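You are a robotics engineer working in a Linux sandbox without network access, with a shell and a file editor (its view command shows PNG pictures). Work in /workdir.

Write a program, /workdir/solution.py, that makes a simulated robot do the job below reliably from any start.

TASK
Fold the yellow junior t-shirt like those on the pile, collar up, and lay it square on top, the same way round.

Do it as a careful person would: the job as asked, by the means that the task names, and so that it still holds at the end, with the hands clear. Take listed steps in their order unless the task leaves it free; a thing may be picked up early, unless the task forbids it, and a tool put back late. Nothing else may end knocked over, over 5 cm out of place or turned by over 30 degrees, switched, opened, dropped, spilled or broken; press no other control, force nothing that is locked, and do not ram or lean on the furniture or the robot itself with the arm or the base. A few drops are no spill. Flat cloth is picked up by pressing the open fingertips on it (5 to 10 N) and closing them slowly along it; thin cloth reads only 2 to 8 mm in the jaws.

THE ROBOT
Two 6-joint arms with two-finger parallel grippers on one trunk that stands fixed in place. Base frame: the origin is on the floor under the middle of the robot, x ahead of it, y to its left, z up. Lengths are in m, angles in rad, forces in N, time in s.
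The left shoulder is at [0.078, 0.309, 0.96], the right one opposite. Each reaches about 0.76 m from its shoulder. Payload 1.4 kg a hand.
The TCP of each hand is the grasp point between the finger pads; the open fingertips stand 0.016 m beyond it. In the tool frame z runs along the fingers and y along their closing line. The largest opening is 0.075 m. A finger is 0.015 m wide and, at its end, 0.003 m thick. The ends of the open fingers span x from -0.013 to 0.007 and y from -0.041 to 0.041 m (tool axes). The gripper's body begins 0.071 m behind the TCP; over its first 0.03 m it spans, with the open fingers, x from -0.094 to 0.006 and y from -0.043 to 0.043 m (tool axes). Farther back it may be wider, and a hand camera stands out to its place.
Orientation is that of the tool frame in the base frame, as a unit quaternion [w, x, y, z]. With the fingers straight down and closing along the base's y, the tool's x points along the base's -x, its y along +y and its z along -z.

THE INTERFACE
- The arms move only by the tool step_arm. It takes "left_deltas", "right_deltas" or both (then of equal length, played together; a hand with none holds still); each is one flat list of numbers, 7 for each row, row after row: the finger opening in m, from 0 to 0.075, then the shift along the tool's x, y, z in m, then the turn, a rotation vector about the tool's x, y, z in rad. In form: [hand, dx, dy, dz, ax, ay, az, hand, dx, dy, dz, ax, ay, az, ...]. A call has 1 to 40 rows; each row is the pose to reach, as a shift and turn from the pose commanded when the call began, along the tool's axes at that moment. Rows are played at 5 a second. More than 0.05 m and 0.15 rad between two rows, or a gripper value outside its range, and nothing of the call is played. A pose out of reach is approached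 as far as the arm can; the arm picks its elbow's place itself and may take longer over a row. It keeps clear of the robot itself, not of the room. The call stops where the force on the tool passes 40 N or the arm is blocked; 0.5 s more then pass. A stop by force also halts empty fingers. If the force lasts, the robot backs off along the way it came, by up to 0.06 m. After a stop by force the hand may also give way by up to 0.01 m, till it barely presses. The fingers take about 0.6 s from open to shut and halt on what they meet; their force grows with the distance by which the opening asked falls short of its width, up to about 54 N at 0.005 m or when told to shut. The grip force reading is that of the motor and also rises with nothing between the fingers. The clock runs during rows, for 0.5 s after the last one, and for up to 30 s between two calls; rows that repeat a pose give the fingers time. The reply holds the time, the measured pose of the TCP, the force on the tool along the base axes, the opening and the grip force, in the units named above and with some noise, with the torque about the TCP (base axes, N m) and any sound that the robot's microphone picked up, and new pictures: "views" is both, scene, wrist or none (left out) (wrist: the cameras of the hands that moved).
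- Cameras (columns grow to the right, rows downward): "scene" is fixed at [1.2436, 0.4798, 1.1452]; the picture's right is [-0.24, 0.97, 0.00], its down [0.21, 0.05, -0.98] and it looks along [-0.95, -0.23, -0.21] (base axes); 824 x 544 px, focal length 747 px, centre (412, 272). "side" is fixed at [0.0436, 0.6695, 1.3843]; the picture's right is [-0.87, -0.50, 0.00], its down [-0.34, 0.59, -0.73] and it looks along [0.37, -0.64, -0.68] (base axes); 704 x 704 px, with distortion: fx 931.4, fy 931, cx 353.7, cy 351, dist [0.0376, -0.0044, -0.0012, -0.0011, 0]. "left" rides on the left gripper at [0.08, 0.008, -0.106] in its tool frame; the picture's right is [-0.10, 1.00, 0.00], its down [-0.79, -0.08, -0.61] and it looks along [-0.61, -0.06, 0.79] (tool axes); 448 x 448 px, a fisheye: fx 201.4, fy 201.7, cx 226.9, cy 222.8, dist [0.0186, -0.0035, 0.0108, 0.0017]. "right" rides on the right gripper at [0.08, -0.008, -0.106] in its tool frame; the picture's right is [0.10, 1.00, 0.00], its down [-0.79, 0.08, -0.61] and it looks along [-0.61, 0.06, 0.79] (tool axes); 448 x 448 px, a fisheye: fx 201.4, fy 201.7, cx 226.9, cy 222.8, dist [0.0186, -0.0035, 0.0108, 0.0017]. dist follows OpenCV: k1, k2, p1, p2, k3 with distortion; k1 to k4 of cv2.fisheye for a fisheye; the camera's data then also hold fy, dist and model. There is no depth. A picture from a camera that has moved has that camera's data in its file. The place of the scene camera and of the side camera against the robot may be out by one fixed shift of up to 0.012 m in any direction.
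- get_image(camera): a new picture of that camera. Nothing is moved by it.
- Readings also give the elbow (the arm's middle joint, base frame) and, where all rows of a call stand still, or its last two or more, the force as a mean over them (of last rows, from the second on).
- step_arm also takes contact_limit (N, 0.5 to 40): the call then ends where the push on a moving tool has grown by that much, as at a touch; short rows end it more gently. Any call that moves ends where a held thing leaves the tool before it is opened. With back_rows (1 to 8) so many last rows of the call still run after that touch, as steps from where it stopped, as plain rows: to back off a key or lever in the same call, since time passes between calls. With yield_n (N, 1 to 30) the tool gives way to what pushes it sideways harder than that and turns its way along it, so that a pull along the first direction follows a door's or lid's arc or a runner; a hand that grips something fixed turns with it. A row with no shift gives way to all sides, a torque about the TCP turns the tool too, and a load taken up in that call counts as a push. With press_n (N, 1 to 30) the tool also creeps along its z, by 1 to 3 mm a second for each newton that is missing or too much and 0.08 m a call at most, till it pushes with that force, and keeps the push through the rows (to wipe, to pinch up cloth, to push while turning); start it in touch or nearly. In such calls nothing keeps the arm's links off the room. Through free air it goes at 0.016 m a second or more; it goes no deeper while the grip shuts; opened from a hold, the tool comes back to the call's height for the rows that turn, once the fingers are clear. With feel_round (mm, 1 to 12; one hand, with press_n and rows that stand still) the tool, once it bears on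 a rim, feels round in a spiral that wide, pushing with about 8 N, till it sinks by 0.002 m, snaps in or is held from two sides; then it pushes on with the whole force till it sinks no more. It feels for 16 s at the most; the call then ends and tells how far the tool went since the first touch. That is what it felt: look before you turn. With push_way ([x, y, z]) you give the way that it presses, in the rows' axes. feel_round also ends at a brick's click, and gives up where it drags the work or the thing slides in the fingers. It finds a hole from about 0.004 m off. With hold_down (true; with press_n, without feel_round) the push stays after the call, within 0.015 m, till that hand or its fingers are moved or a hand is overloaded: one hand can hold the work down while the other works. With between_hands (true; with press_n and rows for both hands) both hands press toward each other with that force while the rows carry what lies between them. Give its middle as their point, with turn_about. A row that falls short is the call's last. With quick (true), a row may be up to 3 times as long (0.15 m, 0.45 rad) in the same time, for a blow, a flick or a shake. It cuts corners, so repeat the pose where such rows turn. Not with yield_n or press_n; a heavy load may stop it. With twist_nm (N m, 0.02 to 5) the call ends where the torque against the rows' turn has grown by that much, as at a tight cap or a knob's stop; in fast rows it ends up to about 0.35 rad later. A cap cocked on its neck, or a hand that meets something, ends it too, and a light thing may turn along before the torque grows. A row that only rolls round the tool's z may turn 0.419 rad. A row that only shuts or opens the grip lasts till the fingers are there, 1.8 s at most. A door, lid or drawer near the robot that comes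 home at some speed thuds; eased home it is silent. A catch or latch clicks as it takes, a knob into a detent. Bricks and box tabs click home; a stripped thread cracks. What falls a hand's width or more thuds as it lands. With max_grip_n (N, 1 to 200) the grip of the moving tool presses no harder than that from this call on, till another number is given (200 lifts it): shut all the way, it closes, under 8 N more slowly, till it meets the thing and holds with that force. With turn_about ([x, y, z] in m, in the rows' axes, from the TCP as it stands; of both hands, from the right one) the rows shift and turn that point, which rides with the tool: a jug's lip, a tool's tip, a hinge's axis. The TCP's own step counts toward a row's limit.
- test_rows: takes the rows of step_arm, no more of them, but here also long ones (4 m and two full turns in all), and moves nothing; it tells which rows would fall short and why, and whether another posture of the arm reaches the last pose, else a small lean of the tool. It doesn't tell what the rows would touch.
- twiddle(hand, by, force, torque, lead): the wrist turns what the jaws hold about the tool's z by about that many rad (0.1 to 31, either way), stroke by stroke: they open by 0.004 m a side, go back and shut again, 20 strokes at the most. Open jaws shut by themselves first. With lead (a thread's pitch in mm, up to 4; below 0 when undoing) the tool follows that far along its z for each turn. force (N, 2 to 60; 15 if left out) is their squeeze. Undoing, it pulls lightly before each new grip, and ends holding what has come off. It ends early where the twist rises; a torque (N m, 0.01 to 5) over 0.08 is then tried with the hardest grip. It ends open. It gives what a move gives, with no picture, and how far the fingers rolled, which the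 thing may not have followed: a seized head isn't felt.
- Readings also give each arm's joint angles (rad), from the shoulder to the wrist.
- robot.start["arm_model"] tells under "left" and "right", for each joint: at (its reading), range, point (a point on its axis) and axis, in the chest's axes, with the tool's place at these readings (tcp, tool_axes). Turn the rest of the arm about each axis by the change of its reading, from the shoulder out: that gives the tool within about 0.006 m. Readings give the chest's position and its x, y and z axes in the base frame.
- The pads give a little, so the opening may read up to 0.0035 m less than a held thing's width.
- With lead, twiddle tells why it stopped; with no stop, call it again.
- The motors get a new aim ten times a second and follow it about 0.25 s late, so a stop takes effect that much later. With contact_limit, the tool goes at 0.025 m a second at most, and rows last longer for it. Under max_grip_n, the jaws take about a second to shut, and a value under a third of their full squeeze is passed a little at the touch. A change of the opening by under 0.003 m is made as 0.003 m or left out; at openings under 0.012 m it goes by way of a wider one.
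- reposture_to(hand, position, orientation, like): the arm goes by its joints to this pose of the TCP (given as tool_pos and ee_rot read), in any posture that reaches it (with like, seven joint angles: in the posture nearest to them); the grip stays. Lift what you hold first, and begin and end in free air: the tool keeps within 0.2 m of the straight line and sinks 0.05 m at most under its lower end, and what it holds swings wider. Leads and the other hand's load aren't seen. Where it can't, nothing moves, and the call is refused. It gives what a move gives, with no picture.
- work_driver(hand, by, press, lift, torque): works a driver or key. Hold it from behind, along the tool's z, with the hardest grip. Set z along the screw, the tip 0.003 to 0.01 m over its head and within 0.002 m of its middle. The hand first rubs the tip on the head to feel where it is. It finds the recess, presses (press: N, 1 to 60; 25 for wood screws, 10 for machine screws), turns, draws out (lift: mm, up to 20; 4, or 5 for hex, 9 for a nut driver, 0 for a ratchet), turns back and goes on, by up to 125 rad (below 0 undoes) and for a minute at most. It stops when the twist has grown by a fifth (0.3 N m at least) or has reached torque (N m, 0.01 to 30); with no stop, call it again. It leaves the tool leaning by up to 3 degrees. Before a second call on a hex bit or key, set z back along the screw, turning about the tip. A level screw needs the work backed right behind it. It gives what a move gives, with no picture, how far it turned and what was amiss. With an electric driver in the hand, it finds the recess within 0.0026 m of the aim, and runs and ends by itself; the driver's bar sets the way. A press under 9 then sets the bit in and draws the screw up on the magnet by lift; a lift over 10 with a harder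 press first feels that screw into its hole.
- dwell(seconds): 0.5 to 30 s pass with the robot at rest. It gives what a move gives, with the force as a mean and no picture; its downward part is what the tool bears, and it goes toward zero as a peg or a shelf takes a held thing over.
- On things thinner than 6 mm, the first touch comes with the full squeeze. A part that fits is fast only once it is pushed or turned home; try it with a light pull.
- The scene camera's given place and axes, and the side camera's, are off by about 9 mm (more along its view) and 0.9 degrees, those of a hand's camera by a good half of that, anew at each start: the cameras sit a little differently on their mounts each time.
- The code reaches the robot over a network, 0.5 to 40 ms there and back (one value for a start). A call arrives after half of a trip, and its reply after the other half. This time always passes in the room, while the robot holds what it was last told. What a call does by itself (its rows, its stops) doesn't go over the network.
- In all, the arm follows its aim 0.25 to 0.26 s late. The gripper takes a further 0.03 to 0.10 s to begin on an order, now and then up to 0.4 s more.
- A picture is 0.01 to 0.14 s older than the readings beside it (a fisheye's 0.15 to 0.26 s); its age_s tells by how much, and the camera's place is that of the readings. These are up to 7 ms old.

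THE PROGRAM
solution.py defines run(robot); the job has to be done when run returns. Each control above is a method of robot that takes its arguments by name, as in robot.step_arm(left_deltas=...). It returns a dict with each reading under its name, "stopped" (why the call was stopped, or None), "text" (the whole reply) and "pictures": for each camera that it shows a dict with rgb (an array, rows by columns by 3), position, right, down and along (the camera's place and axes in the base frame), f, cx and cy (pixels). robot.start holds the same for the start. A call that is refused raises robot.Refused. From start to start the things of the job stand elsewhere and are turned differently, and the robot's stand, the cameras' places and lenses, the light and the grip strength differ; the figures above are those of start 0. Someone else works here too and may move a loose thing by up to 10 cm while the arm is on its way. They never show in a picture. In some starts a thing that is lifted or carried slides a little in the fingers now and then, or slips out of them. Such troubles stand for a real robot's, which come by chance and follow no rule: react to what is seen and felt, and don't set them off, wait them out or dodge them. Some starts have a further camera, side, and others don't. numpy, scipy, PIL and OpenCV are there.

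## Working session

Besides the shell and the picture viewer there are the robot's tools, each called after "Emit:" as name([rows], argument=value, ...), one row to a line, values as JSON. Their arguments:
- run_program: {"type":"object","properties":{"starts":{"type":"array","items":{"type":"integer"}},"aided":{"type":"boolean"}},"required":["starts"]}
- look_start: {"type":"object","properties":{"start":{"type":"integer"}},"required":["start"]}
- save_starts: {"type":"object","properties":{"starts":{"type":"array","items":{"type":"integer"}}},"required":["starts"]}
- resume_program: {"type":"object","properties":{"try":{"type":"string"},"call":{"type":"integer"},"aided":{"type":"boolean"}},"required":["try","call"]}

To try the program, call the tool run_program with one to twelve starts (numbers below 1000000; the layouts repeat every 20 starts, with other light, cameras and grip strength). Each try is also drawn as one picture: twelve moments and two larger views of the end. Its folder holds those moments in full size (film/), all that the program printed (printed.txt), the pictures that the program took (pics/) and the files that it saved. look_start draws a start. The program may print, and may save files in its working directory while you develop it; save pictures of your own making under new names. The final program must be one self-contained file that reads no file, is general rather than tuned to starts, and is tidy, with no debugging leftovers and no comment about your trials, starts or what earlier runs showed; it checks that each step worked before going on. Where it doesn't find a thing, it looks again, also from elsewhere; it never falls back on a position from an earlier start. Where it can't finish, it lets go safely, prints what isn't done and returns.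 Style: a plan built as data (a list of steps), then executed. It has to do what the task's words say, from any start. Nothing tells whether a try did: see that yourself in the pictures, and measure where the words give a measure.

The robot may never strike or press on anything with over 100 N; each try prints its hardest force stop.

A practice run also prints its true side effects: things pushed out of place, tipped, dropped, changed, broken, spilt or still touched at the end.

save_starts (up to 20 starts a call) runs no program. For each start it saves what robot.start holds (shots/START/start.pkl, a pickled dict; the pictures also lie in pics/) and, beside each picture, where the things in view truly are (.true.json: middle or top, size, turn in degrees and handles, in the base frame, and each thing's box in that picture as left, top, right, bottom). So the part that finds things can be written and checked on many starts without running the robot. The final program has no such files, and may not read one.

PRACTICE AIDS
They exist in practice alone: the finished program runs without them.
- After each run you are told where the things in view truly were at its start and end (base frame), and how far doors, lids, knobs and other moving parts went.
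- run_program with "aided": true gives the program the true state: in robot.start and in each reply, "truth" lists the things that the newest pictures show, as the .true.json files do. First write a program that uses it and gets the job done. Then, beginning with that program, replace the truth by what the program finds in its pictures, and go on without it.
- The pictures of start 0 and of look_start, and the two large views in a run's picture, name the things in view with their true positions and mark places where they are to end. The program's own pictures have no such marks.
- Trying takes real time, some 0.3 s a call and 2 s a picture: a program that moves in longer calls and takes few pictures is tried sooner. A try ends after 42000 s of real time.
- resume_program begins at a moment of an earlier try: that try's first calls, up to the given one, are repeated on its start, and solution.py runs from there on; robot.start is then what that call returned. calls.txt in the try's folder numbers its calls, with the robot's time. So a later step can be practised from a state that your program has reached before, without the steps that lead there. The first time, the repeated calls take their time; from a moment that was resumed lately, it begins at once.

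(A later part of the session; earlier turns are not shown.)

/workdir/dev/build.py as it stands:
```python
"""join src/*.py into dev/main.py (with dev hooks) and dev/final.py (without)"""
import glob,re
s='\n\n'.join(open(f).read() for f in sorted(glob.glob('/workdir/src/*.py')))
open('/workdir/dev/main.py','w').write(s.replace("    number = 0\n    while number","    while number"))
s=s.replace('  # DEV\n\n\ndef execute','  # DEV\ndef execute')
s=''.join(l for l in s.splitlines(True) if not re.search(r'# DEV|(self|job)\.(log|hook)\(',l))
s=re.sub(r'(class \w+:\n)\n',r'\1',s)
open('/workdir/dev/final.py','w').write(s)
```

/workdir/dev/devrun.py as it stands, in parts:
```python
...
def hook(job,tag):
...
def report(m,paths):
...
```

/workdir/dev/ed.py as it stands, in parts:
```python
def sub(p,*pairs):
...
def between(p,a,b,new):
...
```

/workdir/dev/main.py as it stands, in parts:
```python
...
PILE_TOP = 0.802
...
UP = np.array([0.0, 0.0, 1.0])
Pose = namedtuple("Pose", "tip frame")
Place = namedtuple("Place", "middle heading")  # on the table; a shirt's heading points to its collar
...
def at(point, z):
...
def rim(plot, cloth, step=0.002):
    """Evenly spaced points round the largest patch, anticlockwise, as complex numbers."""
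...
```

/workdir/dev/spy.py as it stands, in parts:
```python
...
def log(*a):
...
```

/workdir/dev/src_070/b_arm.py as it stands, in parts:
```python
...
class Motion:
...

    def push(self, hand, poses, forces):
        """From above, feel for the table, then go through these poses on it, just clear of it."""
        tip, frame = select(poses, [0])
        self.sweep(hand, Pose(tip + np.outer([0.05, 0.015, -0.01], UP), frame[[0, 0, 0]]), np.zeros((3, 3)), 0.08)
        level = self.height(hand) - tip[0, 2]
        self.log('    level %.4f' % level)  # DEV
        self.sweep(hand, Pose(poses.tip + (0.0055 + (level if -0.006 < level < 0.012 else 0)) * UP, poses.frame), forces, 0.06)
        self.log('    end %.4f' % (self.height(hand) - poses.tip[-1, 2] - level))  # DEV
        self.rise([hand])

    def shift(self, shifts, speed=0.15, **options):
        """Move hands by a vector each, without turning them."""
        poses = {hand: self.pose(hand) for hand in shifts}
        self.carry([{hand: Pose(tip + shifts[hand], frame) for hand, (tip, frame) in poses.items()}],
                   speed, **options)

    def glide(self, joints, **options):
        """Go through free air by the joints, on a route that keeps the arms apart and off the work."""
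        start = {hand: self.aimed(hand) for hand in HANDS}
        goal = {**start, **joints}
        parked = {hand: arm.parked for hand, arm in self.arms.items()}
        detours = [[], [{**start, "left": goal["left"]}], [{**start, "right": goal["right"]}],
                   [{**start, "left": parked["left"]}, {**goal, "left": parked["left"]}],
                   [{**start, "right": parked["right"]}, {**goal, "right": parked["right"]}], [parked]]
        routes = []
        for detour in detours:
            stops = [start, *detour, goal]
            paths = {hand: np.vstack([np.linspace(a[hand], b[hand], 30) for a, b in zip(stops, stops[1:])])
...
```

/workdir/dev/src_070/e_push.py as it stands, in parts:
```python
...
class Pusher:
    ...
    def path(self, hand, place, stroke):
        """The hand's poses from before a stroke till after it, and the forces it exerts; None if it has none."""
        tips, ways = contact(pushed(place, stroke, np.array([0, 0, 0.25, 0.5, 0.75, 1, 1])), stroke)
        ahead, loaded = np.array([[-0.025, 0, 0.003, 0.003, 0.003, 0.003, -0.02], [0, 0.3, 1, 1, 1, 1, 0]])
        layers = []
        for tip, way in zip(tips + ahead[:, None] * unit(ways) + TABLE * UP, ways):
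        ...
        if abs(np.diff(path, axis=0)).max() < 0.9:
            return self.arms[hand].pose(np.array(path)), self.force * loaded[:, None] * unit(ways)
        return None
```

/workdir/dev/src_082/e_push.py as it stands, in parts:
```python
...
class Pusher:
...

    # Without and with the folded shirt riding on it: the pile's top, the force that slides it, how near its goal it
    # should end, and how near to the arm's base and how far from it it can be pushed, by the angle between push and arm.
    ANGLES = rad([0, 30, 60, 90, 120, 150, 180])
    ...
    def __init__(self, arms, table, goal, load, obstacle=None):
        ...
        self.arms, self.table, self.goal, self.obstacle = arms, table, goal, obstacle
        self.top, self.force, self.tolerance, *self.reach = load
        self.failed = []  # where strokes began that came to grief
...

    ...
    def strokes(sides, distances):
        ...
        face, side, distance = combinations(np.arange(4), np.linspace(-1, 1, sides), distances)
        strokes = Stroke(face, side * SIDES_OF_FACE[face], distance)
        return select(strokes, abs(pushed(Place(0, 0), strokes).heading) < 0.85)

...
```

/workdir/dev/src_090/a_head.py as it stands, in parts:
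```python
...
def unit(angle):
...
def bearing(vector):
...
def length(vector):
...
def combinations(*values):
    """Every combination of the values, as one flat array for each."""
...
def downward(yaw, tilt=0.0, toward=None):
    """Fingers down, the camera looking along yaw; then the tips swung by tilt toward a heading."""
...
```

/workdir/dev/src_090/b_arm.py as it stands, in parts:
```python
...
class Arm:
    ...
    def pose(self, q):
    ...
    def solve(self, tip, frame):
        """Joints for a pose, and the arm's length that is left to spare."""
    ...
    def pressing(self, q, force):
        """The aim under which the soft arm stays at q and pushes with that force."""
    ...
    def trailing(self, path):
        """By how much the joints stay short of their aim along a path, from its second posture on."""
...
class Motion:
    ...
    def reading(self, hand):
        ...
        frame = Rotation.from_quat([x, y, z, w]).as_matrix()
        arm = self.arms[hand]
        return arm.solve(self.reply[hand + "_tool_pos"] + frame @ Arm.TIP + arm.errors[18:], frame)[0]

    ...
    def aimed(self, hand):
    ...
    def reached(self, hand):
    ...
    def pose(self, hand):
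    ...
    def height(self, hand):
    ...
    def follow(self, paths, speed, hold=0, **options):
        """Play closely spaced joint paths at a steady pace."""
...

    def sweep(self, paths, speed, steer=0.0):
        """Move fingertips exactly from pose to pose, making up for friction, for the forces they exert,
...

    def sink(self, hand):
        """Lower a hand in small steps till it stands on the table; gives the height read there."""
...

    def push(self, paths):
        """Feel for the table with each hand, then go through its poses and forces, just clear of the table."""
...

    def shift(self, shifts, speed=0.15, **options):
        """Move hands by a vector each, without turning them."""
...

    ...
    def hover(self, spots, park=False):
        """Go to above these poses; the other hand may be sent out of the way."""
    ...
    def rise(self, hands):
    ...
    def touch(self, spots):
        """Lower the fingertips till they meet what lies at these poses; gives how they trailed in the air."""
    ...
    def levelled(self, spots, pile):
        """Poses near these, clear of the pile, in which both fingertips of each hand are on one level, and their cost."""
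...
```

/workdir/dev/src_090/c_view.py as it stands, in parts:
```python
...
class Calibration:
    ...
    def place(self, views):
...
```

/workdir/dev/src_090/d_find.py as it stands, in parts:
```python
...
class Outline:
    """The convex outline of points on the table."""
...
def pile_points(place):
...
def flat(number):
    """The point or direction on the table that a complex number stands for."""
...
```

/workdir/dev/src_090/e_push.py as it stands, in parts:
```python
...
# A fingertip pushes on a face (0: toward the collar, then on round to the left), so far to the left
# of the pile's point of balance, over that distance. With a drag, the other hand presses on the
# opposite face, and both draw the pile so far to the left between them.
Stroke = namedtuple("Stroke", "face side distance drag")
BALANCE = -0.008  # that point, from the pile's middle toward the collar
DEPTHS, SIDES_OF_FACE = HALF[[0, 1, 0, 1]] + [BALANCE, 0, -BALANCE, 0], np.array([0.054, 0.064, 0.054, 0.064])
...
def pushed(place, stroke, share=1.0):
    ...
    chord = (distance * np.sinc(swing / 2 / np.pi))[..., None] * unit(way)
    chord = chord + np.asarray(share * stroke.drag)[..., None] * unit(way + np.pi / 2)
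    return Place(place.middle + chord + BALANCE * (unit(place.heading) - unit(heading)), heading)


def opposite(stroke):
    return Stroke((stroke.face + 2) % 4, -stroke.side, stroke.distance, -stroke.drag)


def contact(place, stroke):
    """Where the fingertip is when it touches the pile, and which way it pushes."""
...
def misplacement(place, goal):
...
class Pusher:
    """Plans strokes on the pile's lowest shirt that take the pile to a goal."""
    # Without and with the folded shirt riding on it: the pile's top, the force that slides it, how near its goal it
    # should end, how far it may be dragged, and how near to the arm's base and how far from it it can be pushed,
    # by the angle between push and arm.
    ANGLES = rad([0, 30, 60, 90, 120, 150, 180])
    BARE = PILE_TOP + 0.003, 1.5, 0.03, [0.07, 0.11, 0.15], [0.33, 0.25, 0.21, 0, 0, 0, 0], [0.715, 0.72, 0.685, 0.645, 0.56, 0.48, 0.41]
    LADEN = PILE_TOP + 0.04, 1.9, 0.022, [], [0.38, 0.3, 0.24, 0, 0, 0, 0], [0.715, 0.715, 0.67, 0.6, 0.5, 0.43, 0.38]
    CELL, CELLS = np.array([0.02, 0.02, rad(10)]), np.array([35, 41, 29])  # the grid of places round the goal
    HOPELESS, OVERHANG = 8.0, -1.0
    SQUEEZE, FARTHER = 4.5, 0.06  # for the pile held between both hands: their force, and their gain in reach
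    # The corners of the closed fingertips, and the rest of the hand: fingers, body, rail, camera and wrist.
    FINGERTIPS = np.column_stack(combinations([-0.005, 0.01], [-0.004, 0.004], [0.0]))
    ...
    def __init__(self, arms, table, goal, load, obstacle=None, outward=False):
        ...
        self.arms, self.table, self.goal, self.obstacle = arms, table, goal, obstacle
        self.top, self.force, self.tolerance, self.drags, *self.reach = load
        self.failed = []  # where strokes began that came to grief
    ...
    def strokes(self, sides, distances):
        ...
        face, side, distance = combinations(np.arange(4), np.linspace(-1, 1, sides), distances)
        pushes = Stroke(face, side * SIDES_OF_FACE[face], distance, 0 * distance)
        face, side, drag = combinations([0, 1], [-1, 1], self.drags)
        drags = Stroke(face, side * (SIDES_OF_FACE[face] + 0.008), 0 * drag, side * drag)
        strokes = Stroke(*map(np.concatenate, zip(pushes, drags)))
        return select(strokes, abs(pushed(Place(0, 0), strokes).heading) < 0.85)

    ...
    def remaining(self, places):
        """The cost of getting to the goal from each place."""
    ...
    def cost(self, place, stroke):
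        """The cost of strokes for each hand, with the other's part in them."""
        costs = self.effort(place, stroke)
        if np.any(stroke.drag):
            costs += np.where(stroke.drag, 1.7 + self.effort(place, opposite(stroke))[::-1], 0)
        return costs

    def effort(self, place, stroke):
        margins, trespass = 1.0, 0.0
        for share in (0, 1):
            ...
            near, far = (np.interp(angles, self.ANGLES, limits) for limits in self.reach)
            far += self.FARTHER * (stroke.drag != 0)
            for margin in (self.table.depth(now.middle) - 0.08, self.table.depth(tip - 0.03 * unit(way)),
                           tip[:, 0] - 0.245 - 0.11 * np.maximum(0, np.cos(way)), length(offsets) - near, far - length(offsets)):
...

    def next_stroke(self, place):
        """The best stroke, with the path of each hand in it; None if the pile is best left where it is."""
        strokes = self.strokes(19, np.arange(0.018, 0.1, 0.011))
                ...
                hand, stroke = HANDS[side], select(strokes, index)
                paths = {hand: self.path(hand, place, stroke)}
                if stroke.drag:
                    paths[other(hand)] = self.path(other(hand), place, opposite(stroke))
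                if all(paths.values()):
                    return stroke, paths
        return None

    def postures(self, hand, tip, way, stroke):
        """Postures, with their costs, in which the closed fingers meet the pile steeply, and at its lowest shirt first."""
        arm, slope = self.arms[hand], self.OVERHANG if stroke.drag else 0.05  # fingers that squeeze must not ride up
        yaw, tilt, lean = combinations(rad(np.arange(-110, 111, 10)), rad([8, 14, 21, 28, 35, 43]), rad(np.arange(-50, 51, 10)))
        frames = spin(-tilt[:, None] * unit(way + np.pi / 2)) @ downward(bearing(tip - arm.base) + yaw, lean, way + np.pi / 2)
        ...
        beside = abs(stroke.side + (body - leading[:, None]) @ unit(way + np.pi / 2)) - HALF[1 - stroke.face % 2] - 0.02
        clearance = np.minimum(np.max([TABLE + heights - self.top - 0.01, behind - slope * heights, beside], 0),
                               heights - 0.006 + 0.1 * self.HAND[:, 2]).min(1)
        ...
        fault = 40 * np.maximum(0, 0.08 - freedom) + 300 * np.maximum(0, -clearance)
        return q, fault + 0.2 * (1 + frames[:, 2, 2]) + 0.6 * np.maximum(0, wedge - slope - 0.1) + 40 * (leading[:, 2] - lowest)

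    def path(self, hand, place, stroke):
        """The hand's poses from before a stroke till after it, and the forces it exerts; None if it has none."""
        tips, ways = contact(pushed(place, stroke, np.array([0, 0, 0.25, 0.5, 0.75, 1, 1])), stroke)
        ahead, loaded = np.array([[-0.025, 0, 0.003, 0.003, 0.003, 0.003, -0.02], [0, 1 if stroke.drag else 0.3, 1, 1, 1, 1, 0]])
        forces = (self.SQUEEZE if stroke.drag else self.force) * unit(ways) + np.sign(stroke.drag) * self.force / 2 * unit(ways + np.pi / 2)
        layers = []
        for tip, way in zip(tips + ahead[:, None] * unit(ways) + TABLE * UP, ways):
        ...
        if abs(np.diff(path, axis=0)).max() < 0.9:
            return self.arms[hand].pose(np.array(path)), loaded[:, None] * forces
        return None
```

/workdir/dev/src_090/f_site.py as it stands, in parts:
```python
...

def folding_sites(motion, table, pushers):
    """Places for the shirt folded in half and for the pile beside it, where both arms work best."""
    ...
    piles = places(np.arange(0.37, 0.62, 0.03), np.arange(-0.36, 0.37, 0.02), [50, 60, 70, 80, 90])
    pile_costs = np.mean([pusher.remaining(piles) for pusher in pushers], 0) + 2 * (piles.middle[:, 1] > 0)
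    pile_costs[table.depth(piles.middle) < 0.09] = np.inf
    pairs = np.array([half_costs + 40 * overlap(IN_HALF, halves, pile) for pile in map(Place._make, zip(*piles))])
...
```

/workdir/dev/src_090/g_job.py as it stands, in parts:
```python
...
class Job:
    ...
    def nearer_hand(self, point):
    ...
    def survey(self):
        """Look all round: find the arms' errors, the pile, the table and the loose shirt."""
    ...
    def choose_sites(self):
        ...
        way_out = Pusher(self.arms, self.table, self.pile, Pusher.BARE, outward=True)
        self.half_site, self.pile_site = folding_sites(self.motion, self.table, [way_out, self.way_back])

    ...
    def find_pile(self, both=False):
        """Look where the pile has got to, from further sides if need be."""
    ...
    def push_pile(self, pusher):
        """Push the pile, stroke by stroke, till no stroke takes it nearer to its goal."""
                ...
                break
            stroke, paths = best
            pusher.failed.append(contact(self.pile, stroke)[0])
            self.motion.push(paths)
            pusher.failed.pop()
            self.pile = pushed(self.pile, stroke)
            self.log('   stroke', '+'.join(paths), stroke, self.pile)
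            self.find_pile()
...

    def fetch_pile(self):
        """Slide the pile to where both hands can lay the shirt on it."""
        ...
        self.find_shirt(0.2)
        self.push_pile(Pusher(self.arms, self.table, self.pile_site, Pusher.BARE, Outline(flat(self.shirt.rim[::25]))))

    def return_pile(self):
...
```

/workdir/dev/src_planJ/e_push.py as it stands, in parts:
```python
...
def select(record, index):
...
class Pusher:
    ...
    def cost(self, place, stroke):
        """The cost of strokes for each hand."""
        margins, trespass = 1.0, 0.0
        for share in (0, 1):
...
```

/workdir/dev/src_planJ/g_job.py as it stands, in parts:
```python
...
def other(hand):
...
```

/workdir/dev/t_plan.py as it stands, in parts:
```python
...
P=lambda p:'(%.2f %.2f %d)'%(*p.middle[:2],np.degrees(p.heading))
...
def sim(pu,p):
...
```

```bash
cd /workdir/dev; cat > /tmp/e1.py <<'EOF'
from ed import *
f='e_push.py'
sub(f,'''over that distance. With a drag, the other hand presses on the
# opposite face, and both draw the pile so far to the left between them.
Stroke = namedtuple("Stroke", "face side distance drag")''','''over that distance.
Stroke = namedtuple("Stroke", "face side distance")''',
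'''    chord = chord + np.asarray(share * stroke.drag)[..., None] * unit(way + np.pi / 2)
''','',
'''def opposite(stroke):
    return Stroke((stroke.face + 2) % 4, -stroke.side, stroke.distance, -stroke.drag)


''','',
'''    # should end, how far it may be dragged, and how near to the arm's base and how far from it it can be pushed,
    # by the angle between push and arm.''','''    # should end, and how near to the arm's base and how far from it it can be pushed, by the angle between push and arm.''',
'1.5, 0.03, [0.07, 0.11, 0.15], ','1.5, 0.03, ','1.9, 0.022, [], ','1.9, 0.022, ',
'''    HOPELESS, OVERHANG = 8.0, -1.0
    SQUEEZE, FARTHER = 4.5, 0.06  # for the pile held between both hands: their force, and their gain in reach
''','''    HOPELESS, DRAGGING = 8.0, 2.0  # costs: of a pile that no strokes take to the goal, and of dragging it there instead
''',
'self.tolerance, self.drags, *self.reach','self.tolerance, *self.reach',
'''        pushes = Stroke(face, side * SIDES_OF_FACE[face], distance, 0 * distance)
        face, side, drag = combinations([0, 1], [-1, 1], self.drags)
        drags = Stroke(face, side * (SIDES_OF_FACE[face] + 0.008), 0 * drag, side * drag)
        strokes = Stroke(*map(np.concatenate, zip(pushes, drags)))
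''','''        strokes = Stroke(face, side * SIDES_OF_FACE[face], distance)
''',
'''        """The cost of strokes for each hand, with the other's part in them."""
        costs = self.effort(place, stroke)
        if np.any(stroke.drag):
            costs += np.where(stroke.drag, 1.7 + self.effort(place, opposite(stroke))[::-1], 0)
        return costs

    def effort(self, place, stroke):
''','''        """The cost of strokes for each hand."""
''',
'''            far += self.FARTHER * (stroke.drag != 0)
''','',
'"""The best stroke, with the path of each hand in it; None','"""The best stroke, with the hand for it and its path; None',
'''                paths = {hand: self.path(hand, place, stroke)}
                if stroke.drag:
                    paths[other(hand)] = self.path(other(hand), place, opposite(stroke))
                if all(paths.values()):
                    return stroke, paths
''','''                path = self.path(hand, place, stroke)
                if path:
                    return stroke, hand, path
''',
'''        arm, slope = self.arms[hand], self.OVERHANG if stroke.drag else 0.05  # fingers that squeeze must not ride up
''','''        arm = self.arms[hand]
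''',
'behind - slope * heights','behind - 0.05 * heights','wedge - slope - 0.1','wedge - 0.15',
'[0, 1 if stroke.drag else 0.3, 1,','[0, 0.3, 1,',
'''        forces = (self.SQUEEZE if stroke.drag else self.force) * unit(ways) + np.sign(stroke.drag) * self.force / 2 * unit(ways + np.pi / 2)
''','',
'loaded[:, None] * forces','self.force * loaded[:, None] * unit(ways)')
f='b_arm.py'
between(f,'    def sweep(self','    def sink(self','''    def sweep(self, hand, poses, forces, speed, steer=0.0):
        """Move a fingertip exactly from pose to pose, making up for friction, for the forces it exerts,
        and for that share of its drift."""
        arm, start, before, drift = self.arms[hand], self.reached(hand), np.zeros(3), np.zeros(3)
        for tip, frame, force in zip(*poses, forces):
            end = arm.solve(tip - drift, frame)[0]
            q = arm.solve(np.linspace(arm.pose(start).tip, tip - drift, 9), arm.pose(np.linspace(start, end, 9)).frame)[0]
            aims = arm.pressing(q, np.linspace(before, force, 9)) + arm.trailing(q)
            self.follow({hand: np.vstack([self.aimed(hand), aims[1:]])}, speed)
            start, before, drift = end, force, np.clip(drift + steer * (self.tip(hand) - tip), -0.012, 0.012)
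            self.trace.append((hand, self.tip(hand), tip))  # DEV

''')
between(f,'    def push(self','    def shift(self','''    def push(self, hand, poses, forces):
        """Feel for the table, then go through these poses and forces, just clear of it."""
        self.jaws[hand] = 0.002
        self.hover({hand: select(poses, 0)}, park=True)
        tip, frame = select(poses, [0, 0])
        self.sweep(hand, Pose(tip + np.outer([0.05, 0.013], UP), frame), np.zeros((2, 3)), 0.08)
        level = self.sink(hand) - tip[0, 2]
        self.log('    level %.4f' % level)  # DEV
        poses = Pose(poses.tip + (self.CLEAR + (level if -0.008 < level < 0.016 else 0)) * UP, poses.frame)
        self.trace.clear()  # DEV
        self.sweep(hand, poses, forces, 0.06, 0.7)
        self.report({hand: (poses, forces)})  # DEV
        self.rise([hand])

    def drag(self, hand, start, end, force):
        """Press the open fingertips on what lies at one pose, and draw it along to the other."""
        self.jaws[hand] = 0.075
        self.hover({hand: start}, park=True)
        self.touch({hand: start})
        tips = np.array([start.tip, start.tip, end.tip, end.tip]) + (self.height(hand) - start.tip[2]) * UP
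        pull = 0.3 * unit(bearing(end.tip - start.tip))
        forces = force * np.array([-UP, pull - UP, pull - UP, 0 * UP])
        self.sweep(hand, Pose(tips, [start.frame] * 2 + [end.frame] * 2), forces, 0.06)
        self.log('    dragged', self.tip(hand) - tips[-1])  # DEV
        self.rise([hand])

''')
f='f_site.py'
sub(f,'def folding_sites(motion, table, pushers):','def folding_sites(motion, table, way_out, way_back):',
'''    pile_costs = np.mean([pusher.remaining(piles) for pusher in pushers], 0) + 2 * (piles.middle[:, 1] > 0)
''','''    fetching = np.minimum(way_out.remaining(piles), Pusher.DRAGGING + 3 * misplacement(piles, way_out.goal)[0])
    pile_costs = (fetching + way_back.remaining(piles)) / 2 + 2 * (piles.middle[:, 1] > 0)
''')
f='g_job.py'
sub(f,'[way_out, self.way_back]','way_out, self.way_back',
'''            stroke, paths = best
''','''            stroke, hand, path = best
''','self.motion.push(paths)','self.motion.push(hand, *path)',"'+'.join(paths)",'hand',
'''    def fetch_pile(self):''','''    def drag_pile(self, goal, force):
        """Press on the middle of the pile and draw it to a place."""
        hand = self.nearer_hand(self.pile.middle)
        spots = [Pose(at(middle, PILE_TOP), downward(bearing(middle - self.arms[hand].base))) for middle in (self.pile.middle, goal)]
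        self.motion.drag(hand, *(self.motion.levelled({hand: spot}, Outline(pile_points(self.pile)))[0][hand] for spot in spots), force)
        self.pile = self.pile._replace(middle=(self.pile.middle + goal) / 2)
        self.find_pile()
        self.hook('pushed')

    def fetch_pile(self):''',
'''        self.push_pile(Pusher(self.arms, self.table, self.pile_site, Pusher.BARE, Outline(flat(self.shirt.rim[::25]))))
''','''        pusher = Pusher(self.arms, self.table, self.pile_site, Pusher.BARE, Outline(flat(self.shirt.rim[::25])))
        for force in (20, 24, 27):
            if pusher.remaining(select(self.pile, None))[0] > Pusher.DRAGGING:
                self.drag_pile(self.pile_site.middle, force)
        self.push_pile(pusher)
''')
EOF
PYTHONPATH=. python3 /tmp/e1.py && python3 build.py && cat t_plan.py
```

```text
from surv import *
class M(Motion):
    def __init__(s,arms): s.arms=arms; s.aim={h:arms[h].parked for h in HANDS}
P=lambda p:'(%.2f %.2f %d)'%(*p.middle[:2],np.degrees(p.heading))
import os
def get(s):
    f=f'/tmp/tab{s}.pkl'
    if not os.path.exists(f):
        C,sh,pl=survey(s); pile=Place(at(pl['centre'],0),rad(pl['yaw']+90)); pickle.dump((C.arms,find_table(C.views,pile.middle),pile,sh),open(f,'wb'))
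    return pickle.load(open(f,'rb'))
def sim(pu,p):
    L=[]
    for k in range(14):
        r=pu.next_stroke(p)
        if r is None: break
        st,ps=r; po,f=list(ps.values())[-1]; z=po.frame[2][:,2]; L.append('%s%d:%d/%d'%(''.join(h[0] for h in ps),st.face,(st.distance+st.drag)*1e3,np.degrees(np.arctan2(z@unit(bearing(f[2])),-z[2])))); p=pushed(p,st)
    d,an=misplacement(p,pu.goal); return f'{" ".join(L)} left {d:.3f} {np.degrees(an):.0f}',p
if __name__=='__main__':
  for s in map(int,sys.argv[1:]):
    arms,T,pile,sh=get(s); m=M(arms)
    t=time.time(); pu=Pusher(arms,T,pile,Pusher.LADEN); po=Pusher(arms,T,pile,Pusher.BARE,outward=True); t0=time.time()-t; t=time.time(); A,B=folding_sites(m,T,[po,pu]); c=[float(q.remaining(Place(B.middle[None],B.heading[None]))[0]) for q in(po,pu)]; t=time.time()-t
    S1=spreading_site(m,T,[pile],BY_SLEEVES,-.02,.02); S2=spreading_site(m,T,[pile,B],BY_HEM,.08,.19)
    print(f'{s} pile {P(pile)} S1 {P(S1)} S2 {P(S2)} A {P(A)} B {P(B)} cost {c[0]:.2f} {c[1]:.2f} {t0:.0f}+{t:.0f}s')
    o,p=sim(Pusher(arms,T,B,Pusher.BARE),pile); print('    out',o,'| back',sim(pu,p)[0],flush=True)
```

```bash
cd /workdir/dev; python3 - <<'EOF'
s=open('t_plan.py').read()
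s=s.replace("st,ps=r; po,f=list(ps.values())[-1];","st,h,(po,f)=r;").replace("''.join(h[0] for h in ps)","h[0]").replace("(st.distance+st.drag)","st.distance").replace("folding_sites(m,T,[po,pu])","folding_sites(m,T,po,pu)")
s=s.replace("o,p=sim(Pusher(arms,T,B,Pusher.BARE),pile);","pb=Pusher(arms,T,B,Pusher.BARE); c=pb.remaining(select(pile,None))[0]; o,p=sim(pb,pile._replace(middle=B.middle) if c>Pusher.DRAGGING else pile); o='%.2f '%c+o;")
open('t_plan.py','w').write(s)
EOF
(python3 t_plan.py 4 6 0 18 1 2 3 5 7 8 > /tmp/a.txt 2>&1 &  python3 t_plan.py 9 10 11 12 13 14 15 16 17 19 > /tmp/b.txt 2>&1; wait); cat /tmp/a.txt /tmp/b.txt
```

```text
4 pile (0.69 -0.09 50) S1 (0.34 0.20 -14) S2 (0.28 0.32 -14) A (0.44 0.16 45) B (0.61 -0.18 90) cost 2.55 0.86 5+2s
    out 7.37 r3:51/13 r0:28/13 left 0.045 1 | back r0:95/13 left 0.003 1
6 pile (0.69 0.01 31) S1 (0.34 0.32 0) S2 (0.28 0.32 -14) A (0.44 0.16 45) B (0.61 -0.18 90) cost 2.86 1.01 6+2s
    out 7.38 r1:51/14 r1:73/14 l3:84/27 l2:62/14 left 0.006 5 | back r0:84/14 r0:95/28 r0:39/35 left 0.009 0
0 pile (0.54 0.17 55) S1 (0.34 0.32 0) S2 (0.31 -0.20 29) A (0.54 0.01 45) B (0.43 0.34 90) cost 1.05 0.98 6+1s
    out 1.04 l2:73/14 r0:84/14 r0:84/13 l0:84/7 left 0.004 2 | back l2:62/13 l3:51/21 l3:95/35 l3:18/34 left 0.004 0
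18 pile (0.64 -0.13 71) S1 (0.34 0.24 0) S2 (0.28 0.24 0) A (0.44 0.16 45) B (0.61 -0.18 90) cost 0.47 0.42 5+2s
    out 0.57 l2:51/14 left 0.019 4 | back r0:51/13 left 0.000 0
1 pile (0.47 -0.47 7) S1 (0.34 0.16 -14) S2 (0.28 0.08 0) A (0.51 0.01 55) B (0.43 -0.32 70) cost 0.65 0.80 7+2s
    out 0.70 r1:51/13 r1:73/14 r0:39/7 left 0.003 0 | back r2:51/13 r3:95/13 r3:18/13 left 0.014 1
2 pile (0.44 -0.32 -24) S1 (0.34 0.12 -14) S2 (0.28 0.08 0) A (0.51 -0.02 55) B (0.40 -0.34 90) cost 0.80 1.01 7+3s
    out 0.80 l3:73/21 r1:51/7 r0:39/8 r2:39/7 left 0.010 1 | back r0:62/13 r3:39/13 r1:62/13 r3:62/13 left 0.008 4
3 pile (0.51 -0.53 -12) S1 (0.37 0.04 0) S2 (0.28 0.08 0) A (0.51 0.01 55) B (0.43 -0.32 70) cost 1.22 0.95 5+2s
    out 1.25 r1:95/14 r1:73/13 r1:95/14 l2:51/13 left 0.004 3 | back r3:73/34 r3:62/13 r3:95/13 left 0.005 1
5 pile (0.47 -0.35 12) S1 (0.34 0.16 -14) S2 (0.28 0.12 0) A (0.51 0.04 55) B (0.43 -0.28 50) cost 0.33 0.45 6+2s
    out 0.33 r1:73/7 left 0.006 1 | back r3:73/13 left 0.000 0
7 pile (0.56 -0.33 -13) S1 (0.37 0.04 0) S2 (0.28 0.12 0) A (0.51 0.04 55) B (0.46 -0.28 70) cost 1.05 0.78 5+2s
    out 1.07 r3:39/7 r1:95/14 r1:73/13 l2:62/14 left 0.021 1 | back l3:84/27 r3:62/13 r1:62/13 r0:18/35 left 0.006 1
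8 pile (0.55 -0.47 -25) S1 (0.37 0.00 0) S2 (0.28 0.12 0) A (0.51 0.04 55) B (0.46 -0.28 70) cost 1.22 0.93 5+2s
    out 1.23 r1:95/8 r1:95/13 r1:84/13 l2:73/13 left 0.016 3 | back r3:95/21 r3:95/14 r3:28/14 r0:18/34 left 0.002 1
9 pile (0.39 -0.27 13) S1 (0.34 0.16 -14) S2 (0.28 0.12 0) A (0.51 0.01 55) B (0.43 -0.30 59) cost 0.62 0.82 9+2s
    out 0.62 r3:73/8 r0:39/8 left 0.017 2 | back r2:18/13 r2:51/13 r1:73/13 r1:28/13 left 0.013 2
10 pile (0.43 -0.31 -2) S1 (0.34 0.16 -14) S2 (0.28 0.04 0) A (0.51 0.01 55) B (0.40 -0.32 90) cost 0.71 0.95 8+2s
    out 0.73 l3:51/27 r1:39/7 l2:39/13 r0:39/8 left 0.005 1 | back r0:84/13 r1:28/13 l3:84/35 left 0.007 1
11 pile (0.54 -0.44 31) S1 (0.34 0.12 -14) S2 (0.28 0.08 0) A (0.51 0.04 55) B (0.49 -0.32 90) cost 1.12 0.77 6+2s
    out 1.44 r0:39/8 r2:84/13 r0:95/14 r0:84/7 left 0.028 6 | back r2:95/13 r3:62/35 left 0.018 1
12 pile (0.48 -0.48 4) S1 (0.34 0.16 -14) S2 (0.28 0.08 0) A (0.47 0.01 55) B (0.46 -0.32 80) cost 0.72 0.88 7+2s
    out 0.77 r1:95/8 r0:84/8 left 0.024 2 | back r2:95/13 r3:84/20 left 0.013 3
13 pile (0.50 -0.15 -14) S1 (0.37 0.20 0) S2 (0.28 0.28 -14) A (0.51 0.01 55) B (0.43 -0.34 80) cost 1.00 0.91 5+2s
    out 1.00 l3:62/13 r1:62/8 l2:95/14 l2:95/20 left 0.005 0 | back r0:51/13 r0:95/14 r1:73/13 left 0.010 4
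14 pile (0.29 -0.42 13) S1 (0.34 0.16 -14) S2 (0.28 0.08 0) A (0.51 0.04 55) B (0.40 -0.30 90) cost 2.00 0.69 6+2s
    out 3.66 r3:51/7 r2:51/7 r0:73/7 left 0.008 2 | back r2:84/13 r2:84/13 left 0.013 1
15 pile (0.39 -0.39 32) S1 (0.34 0.16 -14) S2 (0.28 0.08 0) A (0.51 0.01 55) B (0.43 -0.32 70) cost 0.49 0.70 7+2s
    out 0.65 r3:28/28 r0:84/7 left 0.029 4 | back r0:28/13 r2:95/13 r2:18/14 r1:18/20 left 0.007 3
16 pile (0.48 -0.34 -4) S1 (0.34 0.12 -14) S2 (0.28 0.12 0) A (0.51 0.04 55) B (0.43 -0.28 59) cost 0.56 0.68 7+2s
    out 0.59 r3:39/7 r1:95/7 left 0.018 2 | back r3:95/13 r1:39/14 left 0.003 1
17 pile (0.47 -0.22 14) S1 (0.34 0.20 -14) S2 (0.28 0.16 0) A (0.51 0.04 55) B (0.40 -0.28 90) cost 0.61 0.79 8+2s
    out 0.61 r1:39/8 l2:95/14 left 0.015 3 | back r0:84/13 r3:62/13 r1:18/13 left 0.004 1
19 pile (0.45 -0.47 -28) S1 (0.34 0.16 -14) S2 (0.28 0.08 0) A (0.51 0.04 55) B (0.43 -0.30 70) cost 0.72 0.90 5+2s
    out 0.71 r1:73/13 r1:73/8 r0:28/8 left 0.004 0 | back r2:39/13 r3:73/13 r3:62/13 left 0.008 3
```

```bash
cd /workdir/dev; cat > /tmp/e1.py <<'EOF'
from ed import *
sub('e_push.py','''    def next_stroke(self, place):''','''    def drag_goal(self, place):
        """Where the pile is best dragged before it is pushed; None if strokes alone do better."""
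        shifts = np.column_stack(combinations(*[0.02 * np.arange(-9, 10)] * 2, [0.0]))
        places = Place(place.middle + shifts, np.full(len(shifts), place.heading))
        best = np.argmin(self.remaining(places) + self.DRAGGING * shifts.any(1) + 3 * length(shifts))
        return places.middle[best] if shifts[best].any() else None

    def next_stroke(self, place):''')
sub('g_job.py','''            if pusher.remaining(select(self.pile, None))[0] > Pusher.DRAGGING:
                self.drag_pile(self.pile_site.middle, force)
''','''            goal = pusher.drag_goal(self.pile)
            if goal is not None:
                self.drag_pile(goal, force)
''')
s=open('t_plan.py').read()
s=s.replace("pile._replace(middle=B.middle) if c>Pusher.DRAGGING else pile); o='%.2f '%c+o;","pile if (g:=pb.drag_goal(pile)) is None else pile._replace(middle=g)); o='%.2f %s '%(c,g)+o;")
open('t_plan.py','w').write(s)
EOF
PYTHONPATH=. python3 /tmp/e1.py && python3 build.py && python3 t_plan.py 4 6 14 11
cat > ../solution.py <<'EOF'
import sys; sys.path.insert(0,'/workdir/dev')
from devrun import *
def run(robot):
    job,_=start(robot); job.survey(); job.find_pile(); hook(job,'pushed'); log('site',P(job.pile_site))
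    pu=Pusher(job.arms,job.table,job.pile_site,Pusher.BARE)
    try:
        for force in (20,24,27):
            g=pu.drag_goal(job.pile)
            if g is not None: log('   DRAG',force,g); job.drag_pile(g,force)
    except Setback as e: log(repr(e)); return
EOF
```

```text
4 pile (0.69 -0.09 50) S1 (0.34 0.20 -14) S2 (0.28 0.32 -14) A (0.44 0.16 45) B (0.61 -0.18 90) cost 2.55 0.86 4+1s
    out 7.37 [ 0.59 -0.11  0.  ] l3:39/27 l2:51/14 left 0.004 1 | back r0:73/43 r3:62/34 r0:28/27 left 0.003 1
6 pile (0.69 0.01 31) S1 (0.34 0.32 0) S2 (0.28 0.32 -14) A (0.44 0.16 45) B (0.61 -0.18 90) cost 2.86 1.01 4+1s
    out 7.38 [ 0.57 -0.07  0.  ] l3:73/34 l2:73/14 left 0.003 1 | back r0:84/13 r0:95/28 r0:51/35 left 0.009 0
14 pile (0.29 -0.42 13) S1 (0.34 0.16 -14) S2 (0.28 0.08 0) A (0.51 0.04 55) B (0.40 -0.30 90) cost 2.00 0.69 5+2s
    out 3.66 [ 0.41 -0.42  0.  ] r1:62/13 r0:73/8 left 0.005 3 | back r2:95/13 r2:84/13 left 0.002 2
11 pile (0.54 -0.44 31) S1 (0.34 0.12 -14) S2 (0.28 0.08 0) A (0.51 0.04 55) B (0.49 -0.32 90) cost 1.12 0.77 5+2s
    out 1.44 None r0:39/8 r2:84/13 r0:95/14 r0:84/7 left 0.028 6 | back r2:95/13 r3:62/35 left 0.018 1
```

Emit:
run_program(starts=[4,24,44,64,84,6,26,46,66,86,14,34], aided=true)

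```text
start 4: the program ran to its end; ended at 70 s after 19 calls; force stops 0; side effects: junior pile was pushed out of place; picture: runs/091_start4/film.png
truly, at the start (base frame, m): yellow junior t-shirt middle [0.45, 0.074, 0.77], its own corners (two of the hem, then the upper outer ends) [[0.423, 0.049, 0.742], [0.469, 0.059, 0.742], [0.532, 0.033, 0.741], [0.387, 0.146, 0.741]], the middle of its top edge [0.49, 0.125, 0.741], 20% lying open
truly, at the end (base frame, m): yellow junior t-shirt middle [0.45, 0.074, 0.77], its own corners (two of the hem, then the upper outer ends) [[0.423, 0.049, 0.742], [0.469, 0.059, 0.742], [0.532, 0.033, 0.741], [0.387, 0.146, 0.741]], the middle of its top edge [0.49, 0.125, 0.741], 20% lying open; folded yellow t-shirt middle [0.606, -0.107, 0.792], turned -38.0 degrees; folded yellow t-shirt middle [0.604, -0.103, 0.771], turned -37.0 degrees; folded yellow t-shirt middle [0.613, -0.102, 0.75], turned -39.0 degrees

start 24: the program ran to its end; ended at 69 s after 19 calls; force stops 0; side effects: junior pile was pushed out of place; picture: runs/091_start24/film.png
truly, at the start (base frame, m): yellow junior t-shirt middle [0.45, 0.074, 0.77], its own corners (two of the hem, then the upper outer ends) [[0.423, 0.049, 0.742], [0.469, 0.059, 0.742], [0.532, 0.033, 0.741], [0.387, 0.146, 0.741]], the middle of its top edge [0.49, 0.125, 0.741], 20% lying open
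truly, at the end (base frame, m): yellow junior t-shirt middle [0.45, 0.074, 0.77], its own corners (two of the hem, then the upper outer ends) [[0.423, 0.049, 0.742], [0.469, 0.059, 0.742], [0.532, 0.033, 0.741], [0.387, 0.146, 0.741]], the middle of its top edge [0.49, 0.125, 0.741], 20% lying open; folded yellow t-shirt middle [0.602, -0.11, 0.792], turned -38.0 degrees; folded yellow t-shirt middle [0.601, -0.106, 0.771], turned -37.0 degrees; folded yellow t-shirt middle [0.611, -0.105, 0.75], turned -40.0 degrees

start 44: the program ran to its end; ended at 69 s after 19 calls; force stops 0; side effects: junior pile was pushed out of place; picture: runs/091_start44/film.png
truly, at the start (base frame, m): yellow junior t-shirt middle [0.45, 0.074, 0.77], its own corners (two of the hem, then the upper outer ends) [[0.423, 0.049, 0.742], [0.469, 0.059, 0.742], [0.532, 0.033, 0.741], [0.387, 0.146, 0.741]], the middle of its top edge [0.49, 0.125, 0.741], 20% lying open
truly, at the end (base frame, m): yellow junior t-shirt middle [0.45, 0.074, 0.77], its own corners (two of the hem, then the upper outer ends) [[0.423, 0.049, 0.742], [0.469, 0.059, 0.742], [0.532, 0.033, 0.741], [0.387, 0.146, 0.741]], the middle of its top edge [0.49, 0.125, 0.741], 20% lying open; folded yellow t-shirt middle [0.602, -0.112, 0.792], turned -39.0 degrees; folded yellow t-shirt middle [0.6, -0.108, 0.771], turned -38.0 degrees; folded yellow t-shirt middle [0.611, -0.108, 0.75], turned -40.0 degrees

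start 64: the program ran to its end; ended at 70 s after 19 calls; force stops 0; side effects: junior pile was pushed out of place; picture: runs/091_start64/film.png
truly, at the start (base frame, m): yellow junior t-shirt middle [0.45, 0.074, 0.77], its own corners (two of the hem, then the upper outer ends) [[0.423, 0.049, 0.742], [0.469, 0.059, 0.742], [0.532, 0.033, 0.741], [0.387, 0.146, 0.741]], the middle of its top edge [0.49, 0.125, 0.741], 20% lying open
truly, at the end (base frame, m): yellow junior t-shirt middle [0.45, 0.074, 0.77], its own corners (two of the hem, then the upper outer ends) [[0.423, 0.049, 0.742], [0.469, 0.059, 0.742], [0.532, 0.033, 0.741], [0.387, 0.146, 0.741]], the middle of its top edge [0.49, 0.125, 0.741], 20% lying open; folded yellow t-shirt middle [0.607, -0.103, 0.792], turned -37.0 degrees; folded yellow t-shirt middle [0.605, -0.099, 0.771], turned -36.0 degrees; folded yellow t-shirt middle [0.615, -0.098, 0.75], turned -39.0 degrees

start 84: the program ran to its end; ended at 71 s after 19 calls; force stops 0; side effects: junior pile was pushed out of place; picture: runs/091_start84/film.png
truly, at the start (base frame, m): yellow junior t-shirt middle [0.45, 0.074, 0.77], its own corners (two of the hem, then the upper outer ends) [[0.423, 0.049, 0.742], [0.469, 0.059, 0.742], [0.532, 0.033, 0.741], [0.387, 0.146, 0.741]], the middle of its top edge [0.49, 0.125, 0.741], 20% lying open
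truly, at the end (base frame, m): yellow junior t-shirt middle [0.45, 0.074, 0.77], its own corners (two of the hem, then the upper outer ends) [[0.423, 0.049, 0.742], [0.469, 0.059, 0.742], [0.532, 0.033, 0.741], [0.387, 0.146, 0.741]], the middle of its top edge [0.49, 0.125, 0.741], 20% lying open; folded yellow t-shirt middle [0.603, -0.11, 0.792], turned -38.0 degrees; folded yellow t-shirt middle [0.602, -0.105, 0.771], turned -37.0 degrees; folded yellow t-shirt middle [0.613, -0.105, 0.75], turned -40.0 degrees

start 6: the program ran to its end; ended at 64 s after 16 calls; force stops 1, the hardest at 134 N; side effects: junior pile was pushed out of place; junior pile was pushed out of place; junior pile is still touched; picture: runs/091_start6/film.png
truly, at the start (base frame, m): yellow junior t-shirt middle [0.441, 0.092, 0.77], its own corners (two of the hem, then the upper outer ends) [[0.41, 0.074, 0.742], [0.457, 0.073, 0.742], [0.513, 0.035, 0.741], [0.395, 0.176, 0.741]], the middle of its top edge [0.491, 0.134, 0.741], 21% lying open
truly, at the end (base frame, m): yellow junior t-shirt middle [0.441, 0.092, 0.77], its own corners (two of the hem, then the upper outer ends) [[0.41, 0.074, 0.742], [0.457, 0.073, 0.742], [0.51, 0.035, 0.741], [0.395, 0.176, 0.741]], the middle of its top edge [0.491, 0.134, 0.741], 21% lying open; folded yellow t-shirt middle [0.628, -0.01, 0.816], turned -60.0 degrees; folded yellow t-shirt middle [0.681, -0.001, 0.773], turned -61.0 degrees; folded yellow t-shirt middle [0.714, 0.013, 0.75], turned -60.0 degrees

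start 26: the program ran to its end; ended at 64 s after 16 calls; force stops 1, the hardest at 90 N; side effects: junior tee is still touched; picture: runs/091_start26/film.png
truly, at the start (base frame, m): yellow junior t-shirt middle [0.441, 0.092, 0.77], its own corners (two of the hem, then the upper outer ends) [[0.41, 0.074, 0.742], [0.457, 0.073, 0.742], [0.513, 0.035, 0.741], [0.395, 0.176, 0.741]], the middle of its top edge [0.491, 0.134, 0.741], 21% lying open
truly, at the end (base frame, m): yellow junior t-shirt middle [0.441, 0.092, 0.77], its own corners (two of the hem, then the upper outer ends) [[0.41, 0.074, 0.742], [0.457, 0.073, 0.742], [0.513, 0.035, 0.741], [0.395, 0.176, 0.741]], the middle of its top edge [0.491, 0.134, 0.741], 21% lying open; folded yellow t-shirt middle [0.694, 0.006, 0.771], turned -57.0 degrees; folded yellow t-shirt middle [0.701, 0.006, 0.75], turned -60.0 degrees; folded yellow t-shirt middle [0.692, 0.012, 0.792], turned -59.0 degrees

start 46: the program ran to its end; ended at 64 s after 16 calls; force stops 1, the hardest at 137 N; side effects: none; picture: runs/091_start46/film.png
truly, at the start (base frame, m): yellow junior t-shirt middle [0.441, 0.092, 0.77], its own corners (two of the hem, then the upper outer ends) [[0.41, 0.074, 0.742], [0.457, 0.073, 0.742], [0.513, 0.035, 0.741], [0.395, 0.176, 0.741]], the middle of its top edge [0.491, 0.134, 0.741], 21% lying open
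truly, at the end (base frame, m): yellow junior t-shirt middle [0.441, 0.092, 0.77], its own corners (two of the hem, then the upper outer ends) [[0.41, 0.074, 0.742], [0.457, 0.073, 0.742], [0.513, 0.035, 0.741], [0.395, 0.176, 0.741]], the middle of its top edge [0.491, 0.134, 0.741], 21% lying open; folded yellow t-shirt middle [0.675, 0.003, 0.791], turned -57.0 degrees; folded yellow t-shirt middle [0.686, 0.001, 0.771], turned -58.0 degrees; folded yellow t-shirt middle [0.701, 0.006, 0.75], turned -60.0 degrees

start 66: the program ran to its end; ended at 65 s after 16 calls; force stops 1, the hardest at 144 N; side effects: none; picture: runs/091_start66/film.png
truly, at the start (base frame, m): yellow junior t-shirt middle [0.441, 0.092, 0.77], its own corners (two of the hem, then the upper outer ends) [[0.41, 0.074, 0.742], [0.457, 0.073, 0.742], [0.513, 0.035, 0.741], [0.395, 0.176, 0.741]], the middle of its top edge [0.491, 0.134, 0.741], 21% lying open
truly, at the end (base frame, m): yellow junior t-shirt middle [0.441, 0.092, 0.77], its own corners (two of the hem, then the upper outer ends) [[0.41, 0.074, 0.742], [0.457, 0.073, 0.742], [0.513, 0.035, 0.741], [0.395, 0.176, 0.741]], the middle of its top edge [0.491, 0.134, 0.741], 21% lying open; folded yellow t-shirt middle [0.686, 0.001, 0.771], turned -58.0 degrees; folded yellow t-shirt middle [0.676, 0.004, 0.791], turned -58.0 degrees; folded yellow t-shirt middle [0.701, 0.006, 0.75], turned -60.0 degrees

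start 86: the program ran to its end; ended at 64 s after 16 calls; force stops 1, the hardest at 245 N; side effects: none; picture: runs/091_start86/film.png
truly, at the start (base frame, m): yellow junior t-shirt middle [0.441, 0.092, 0.77], its own corners (two of the hem, then the upper outer ends) [[0.41, 0.074, 0.742], [0.457, 0.073, 0.742], [0.513, 0.035, 0.741], [0.395, 0.176, 0.741]], the middle of its top edge [0.491, 0.134, 0.741], 21% lying open
truly, at the end (base frame, m): yellow junior t-shirt middle [0.441, 0.092, 0.77], its own corners (two of the hem, then the upper outer ends) [[0.41, 0.074, 0.742], [0.457, 0.073, 0.742], [0.513, 0.035, 0.741], [0.395, 0.176, 0.741]], the middle of its top edge [0.491, 0.134, 0.741], 21% lying open; folded yellow t-shirt middle [0.674, 0.004, 0.791], turned -60.0 degrees; folded yellow t-shirt middle [0.685, 0.002, 0.771], turned -58.0 degrees; folded yellow t-shirt middle [0.701, 0.006, 0.75], turned -60.0 degrees

start 14: the program ran to its end; ended at 70 s after 21 calls; force stops 0; side effects: junior pile was pushed out of place; picture: runs/091_start14/film.png
truly, at the start (base frame, m): yellow junior t-shirt middle [0.286, -0.206, 0.77], its own corners (two of the hem, then the upper outer ends) [[0.251, -0.215, 0.742], [0.297, -0.229, 0.742], [0.34, -0.281, 0.741], [0.265, -0.113, 0.741]], the middle of its top edge [0.346, -0.18, 0.741], 21% lying open; folded yellow t-shirt middle [0.291, -0.421, 0.792], turned -77.0 degrees; folded yellow t-shirt middle [0.29, -0.417, 0.771], turned -76.0 degrees; folded yellow t-shirt middle [0.298, -0.42, 0.75], turned -79.0 degrees
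truly, at the end (base frame, m): yellow junior t-shirt middle [0.286, -0.206, 0.77], its own corners (two of the hem, then the upper outer ends) [[0.251, -0.215, 0.742], [0.297, -0.229, 0.742], [0.34, -0.281, 0.741], [0.265, -0.113, 0.741]], the middle of its top edge [0.346, -0.18, 0.741], 21% lying open; folded yellow t-shirt middle [0.378, -0.41, 0.792], turned -75.0 degrees; folded yellow t-shirt middle [0.376, -0.409, 0.771], turned -73.0 degrees; folded yellow t-shirt middle [0.384, -0.411, 0.75], turned -76.0 degrees

start 34: the program ran to its end; ended at 70 s after 21 calls; force stops 0; side effects: junior pile was pushed out of place; picture: runs/091_start34/film.png
truly, at the start (base frame, m): yellow junior t-shirt middle [0.286, -0.206, 0.77], its own corners (two of the hem, then the upper outer ends) [[0.251, -0.215, 0.742], [0.297, -0.229, 0.742], [0.34, -0.281, 0.741], [0.265, -0.113, 0.741]], the middle of its top edge [0.346, -0.18, 0.741], 21% lying open; folded yellow t-shirt middle [0.291, -0.421, 0.792], turned -77.0 degrees; folded yellow t-shirt middle [0.29, -0.417, 0.771], turned -76.0 degrees; folded yellow t-shirt middle [0.298, -0.42, 0.75], turned -79.0 degrees
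truly, at the end (base frame, m): yellow junior t-shirt middle [0.286, -0.206, 0.77], its own corners (two of the hem, then the upper outer ends) [[0.251, -0.215, 0.742], [0.297, -0.229, 0.742], [0.34, -0.281, 0.741], [0.265, -0.113, 0.741]], the middle of its top edge [0.346, -0.18, 0.741], 21% lying open; folded yellow t-shirt middle [0.376, -0.427, 0.792], turned -79.0 degrees; folded yellow t-shirt middle [0.375, -0.423, 0.771], turned -77.0 degrees; folded yellow t-shirt middle [0.382, -0.426, 0.75], turned -80.0 degrees
```

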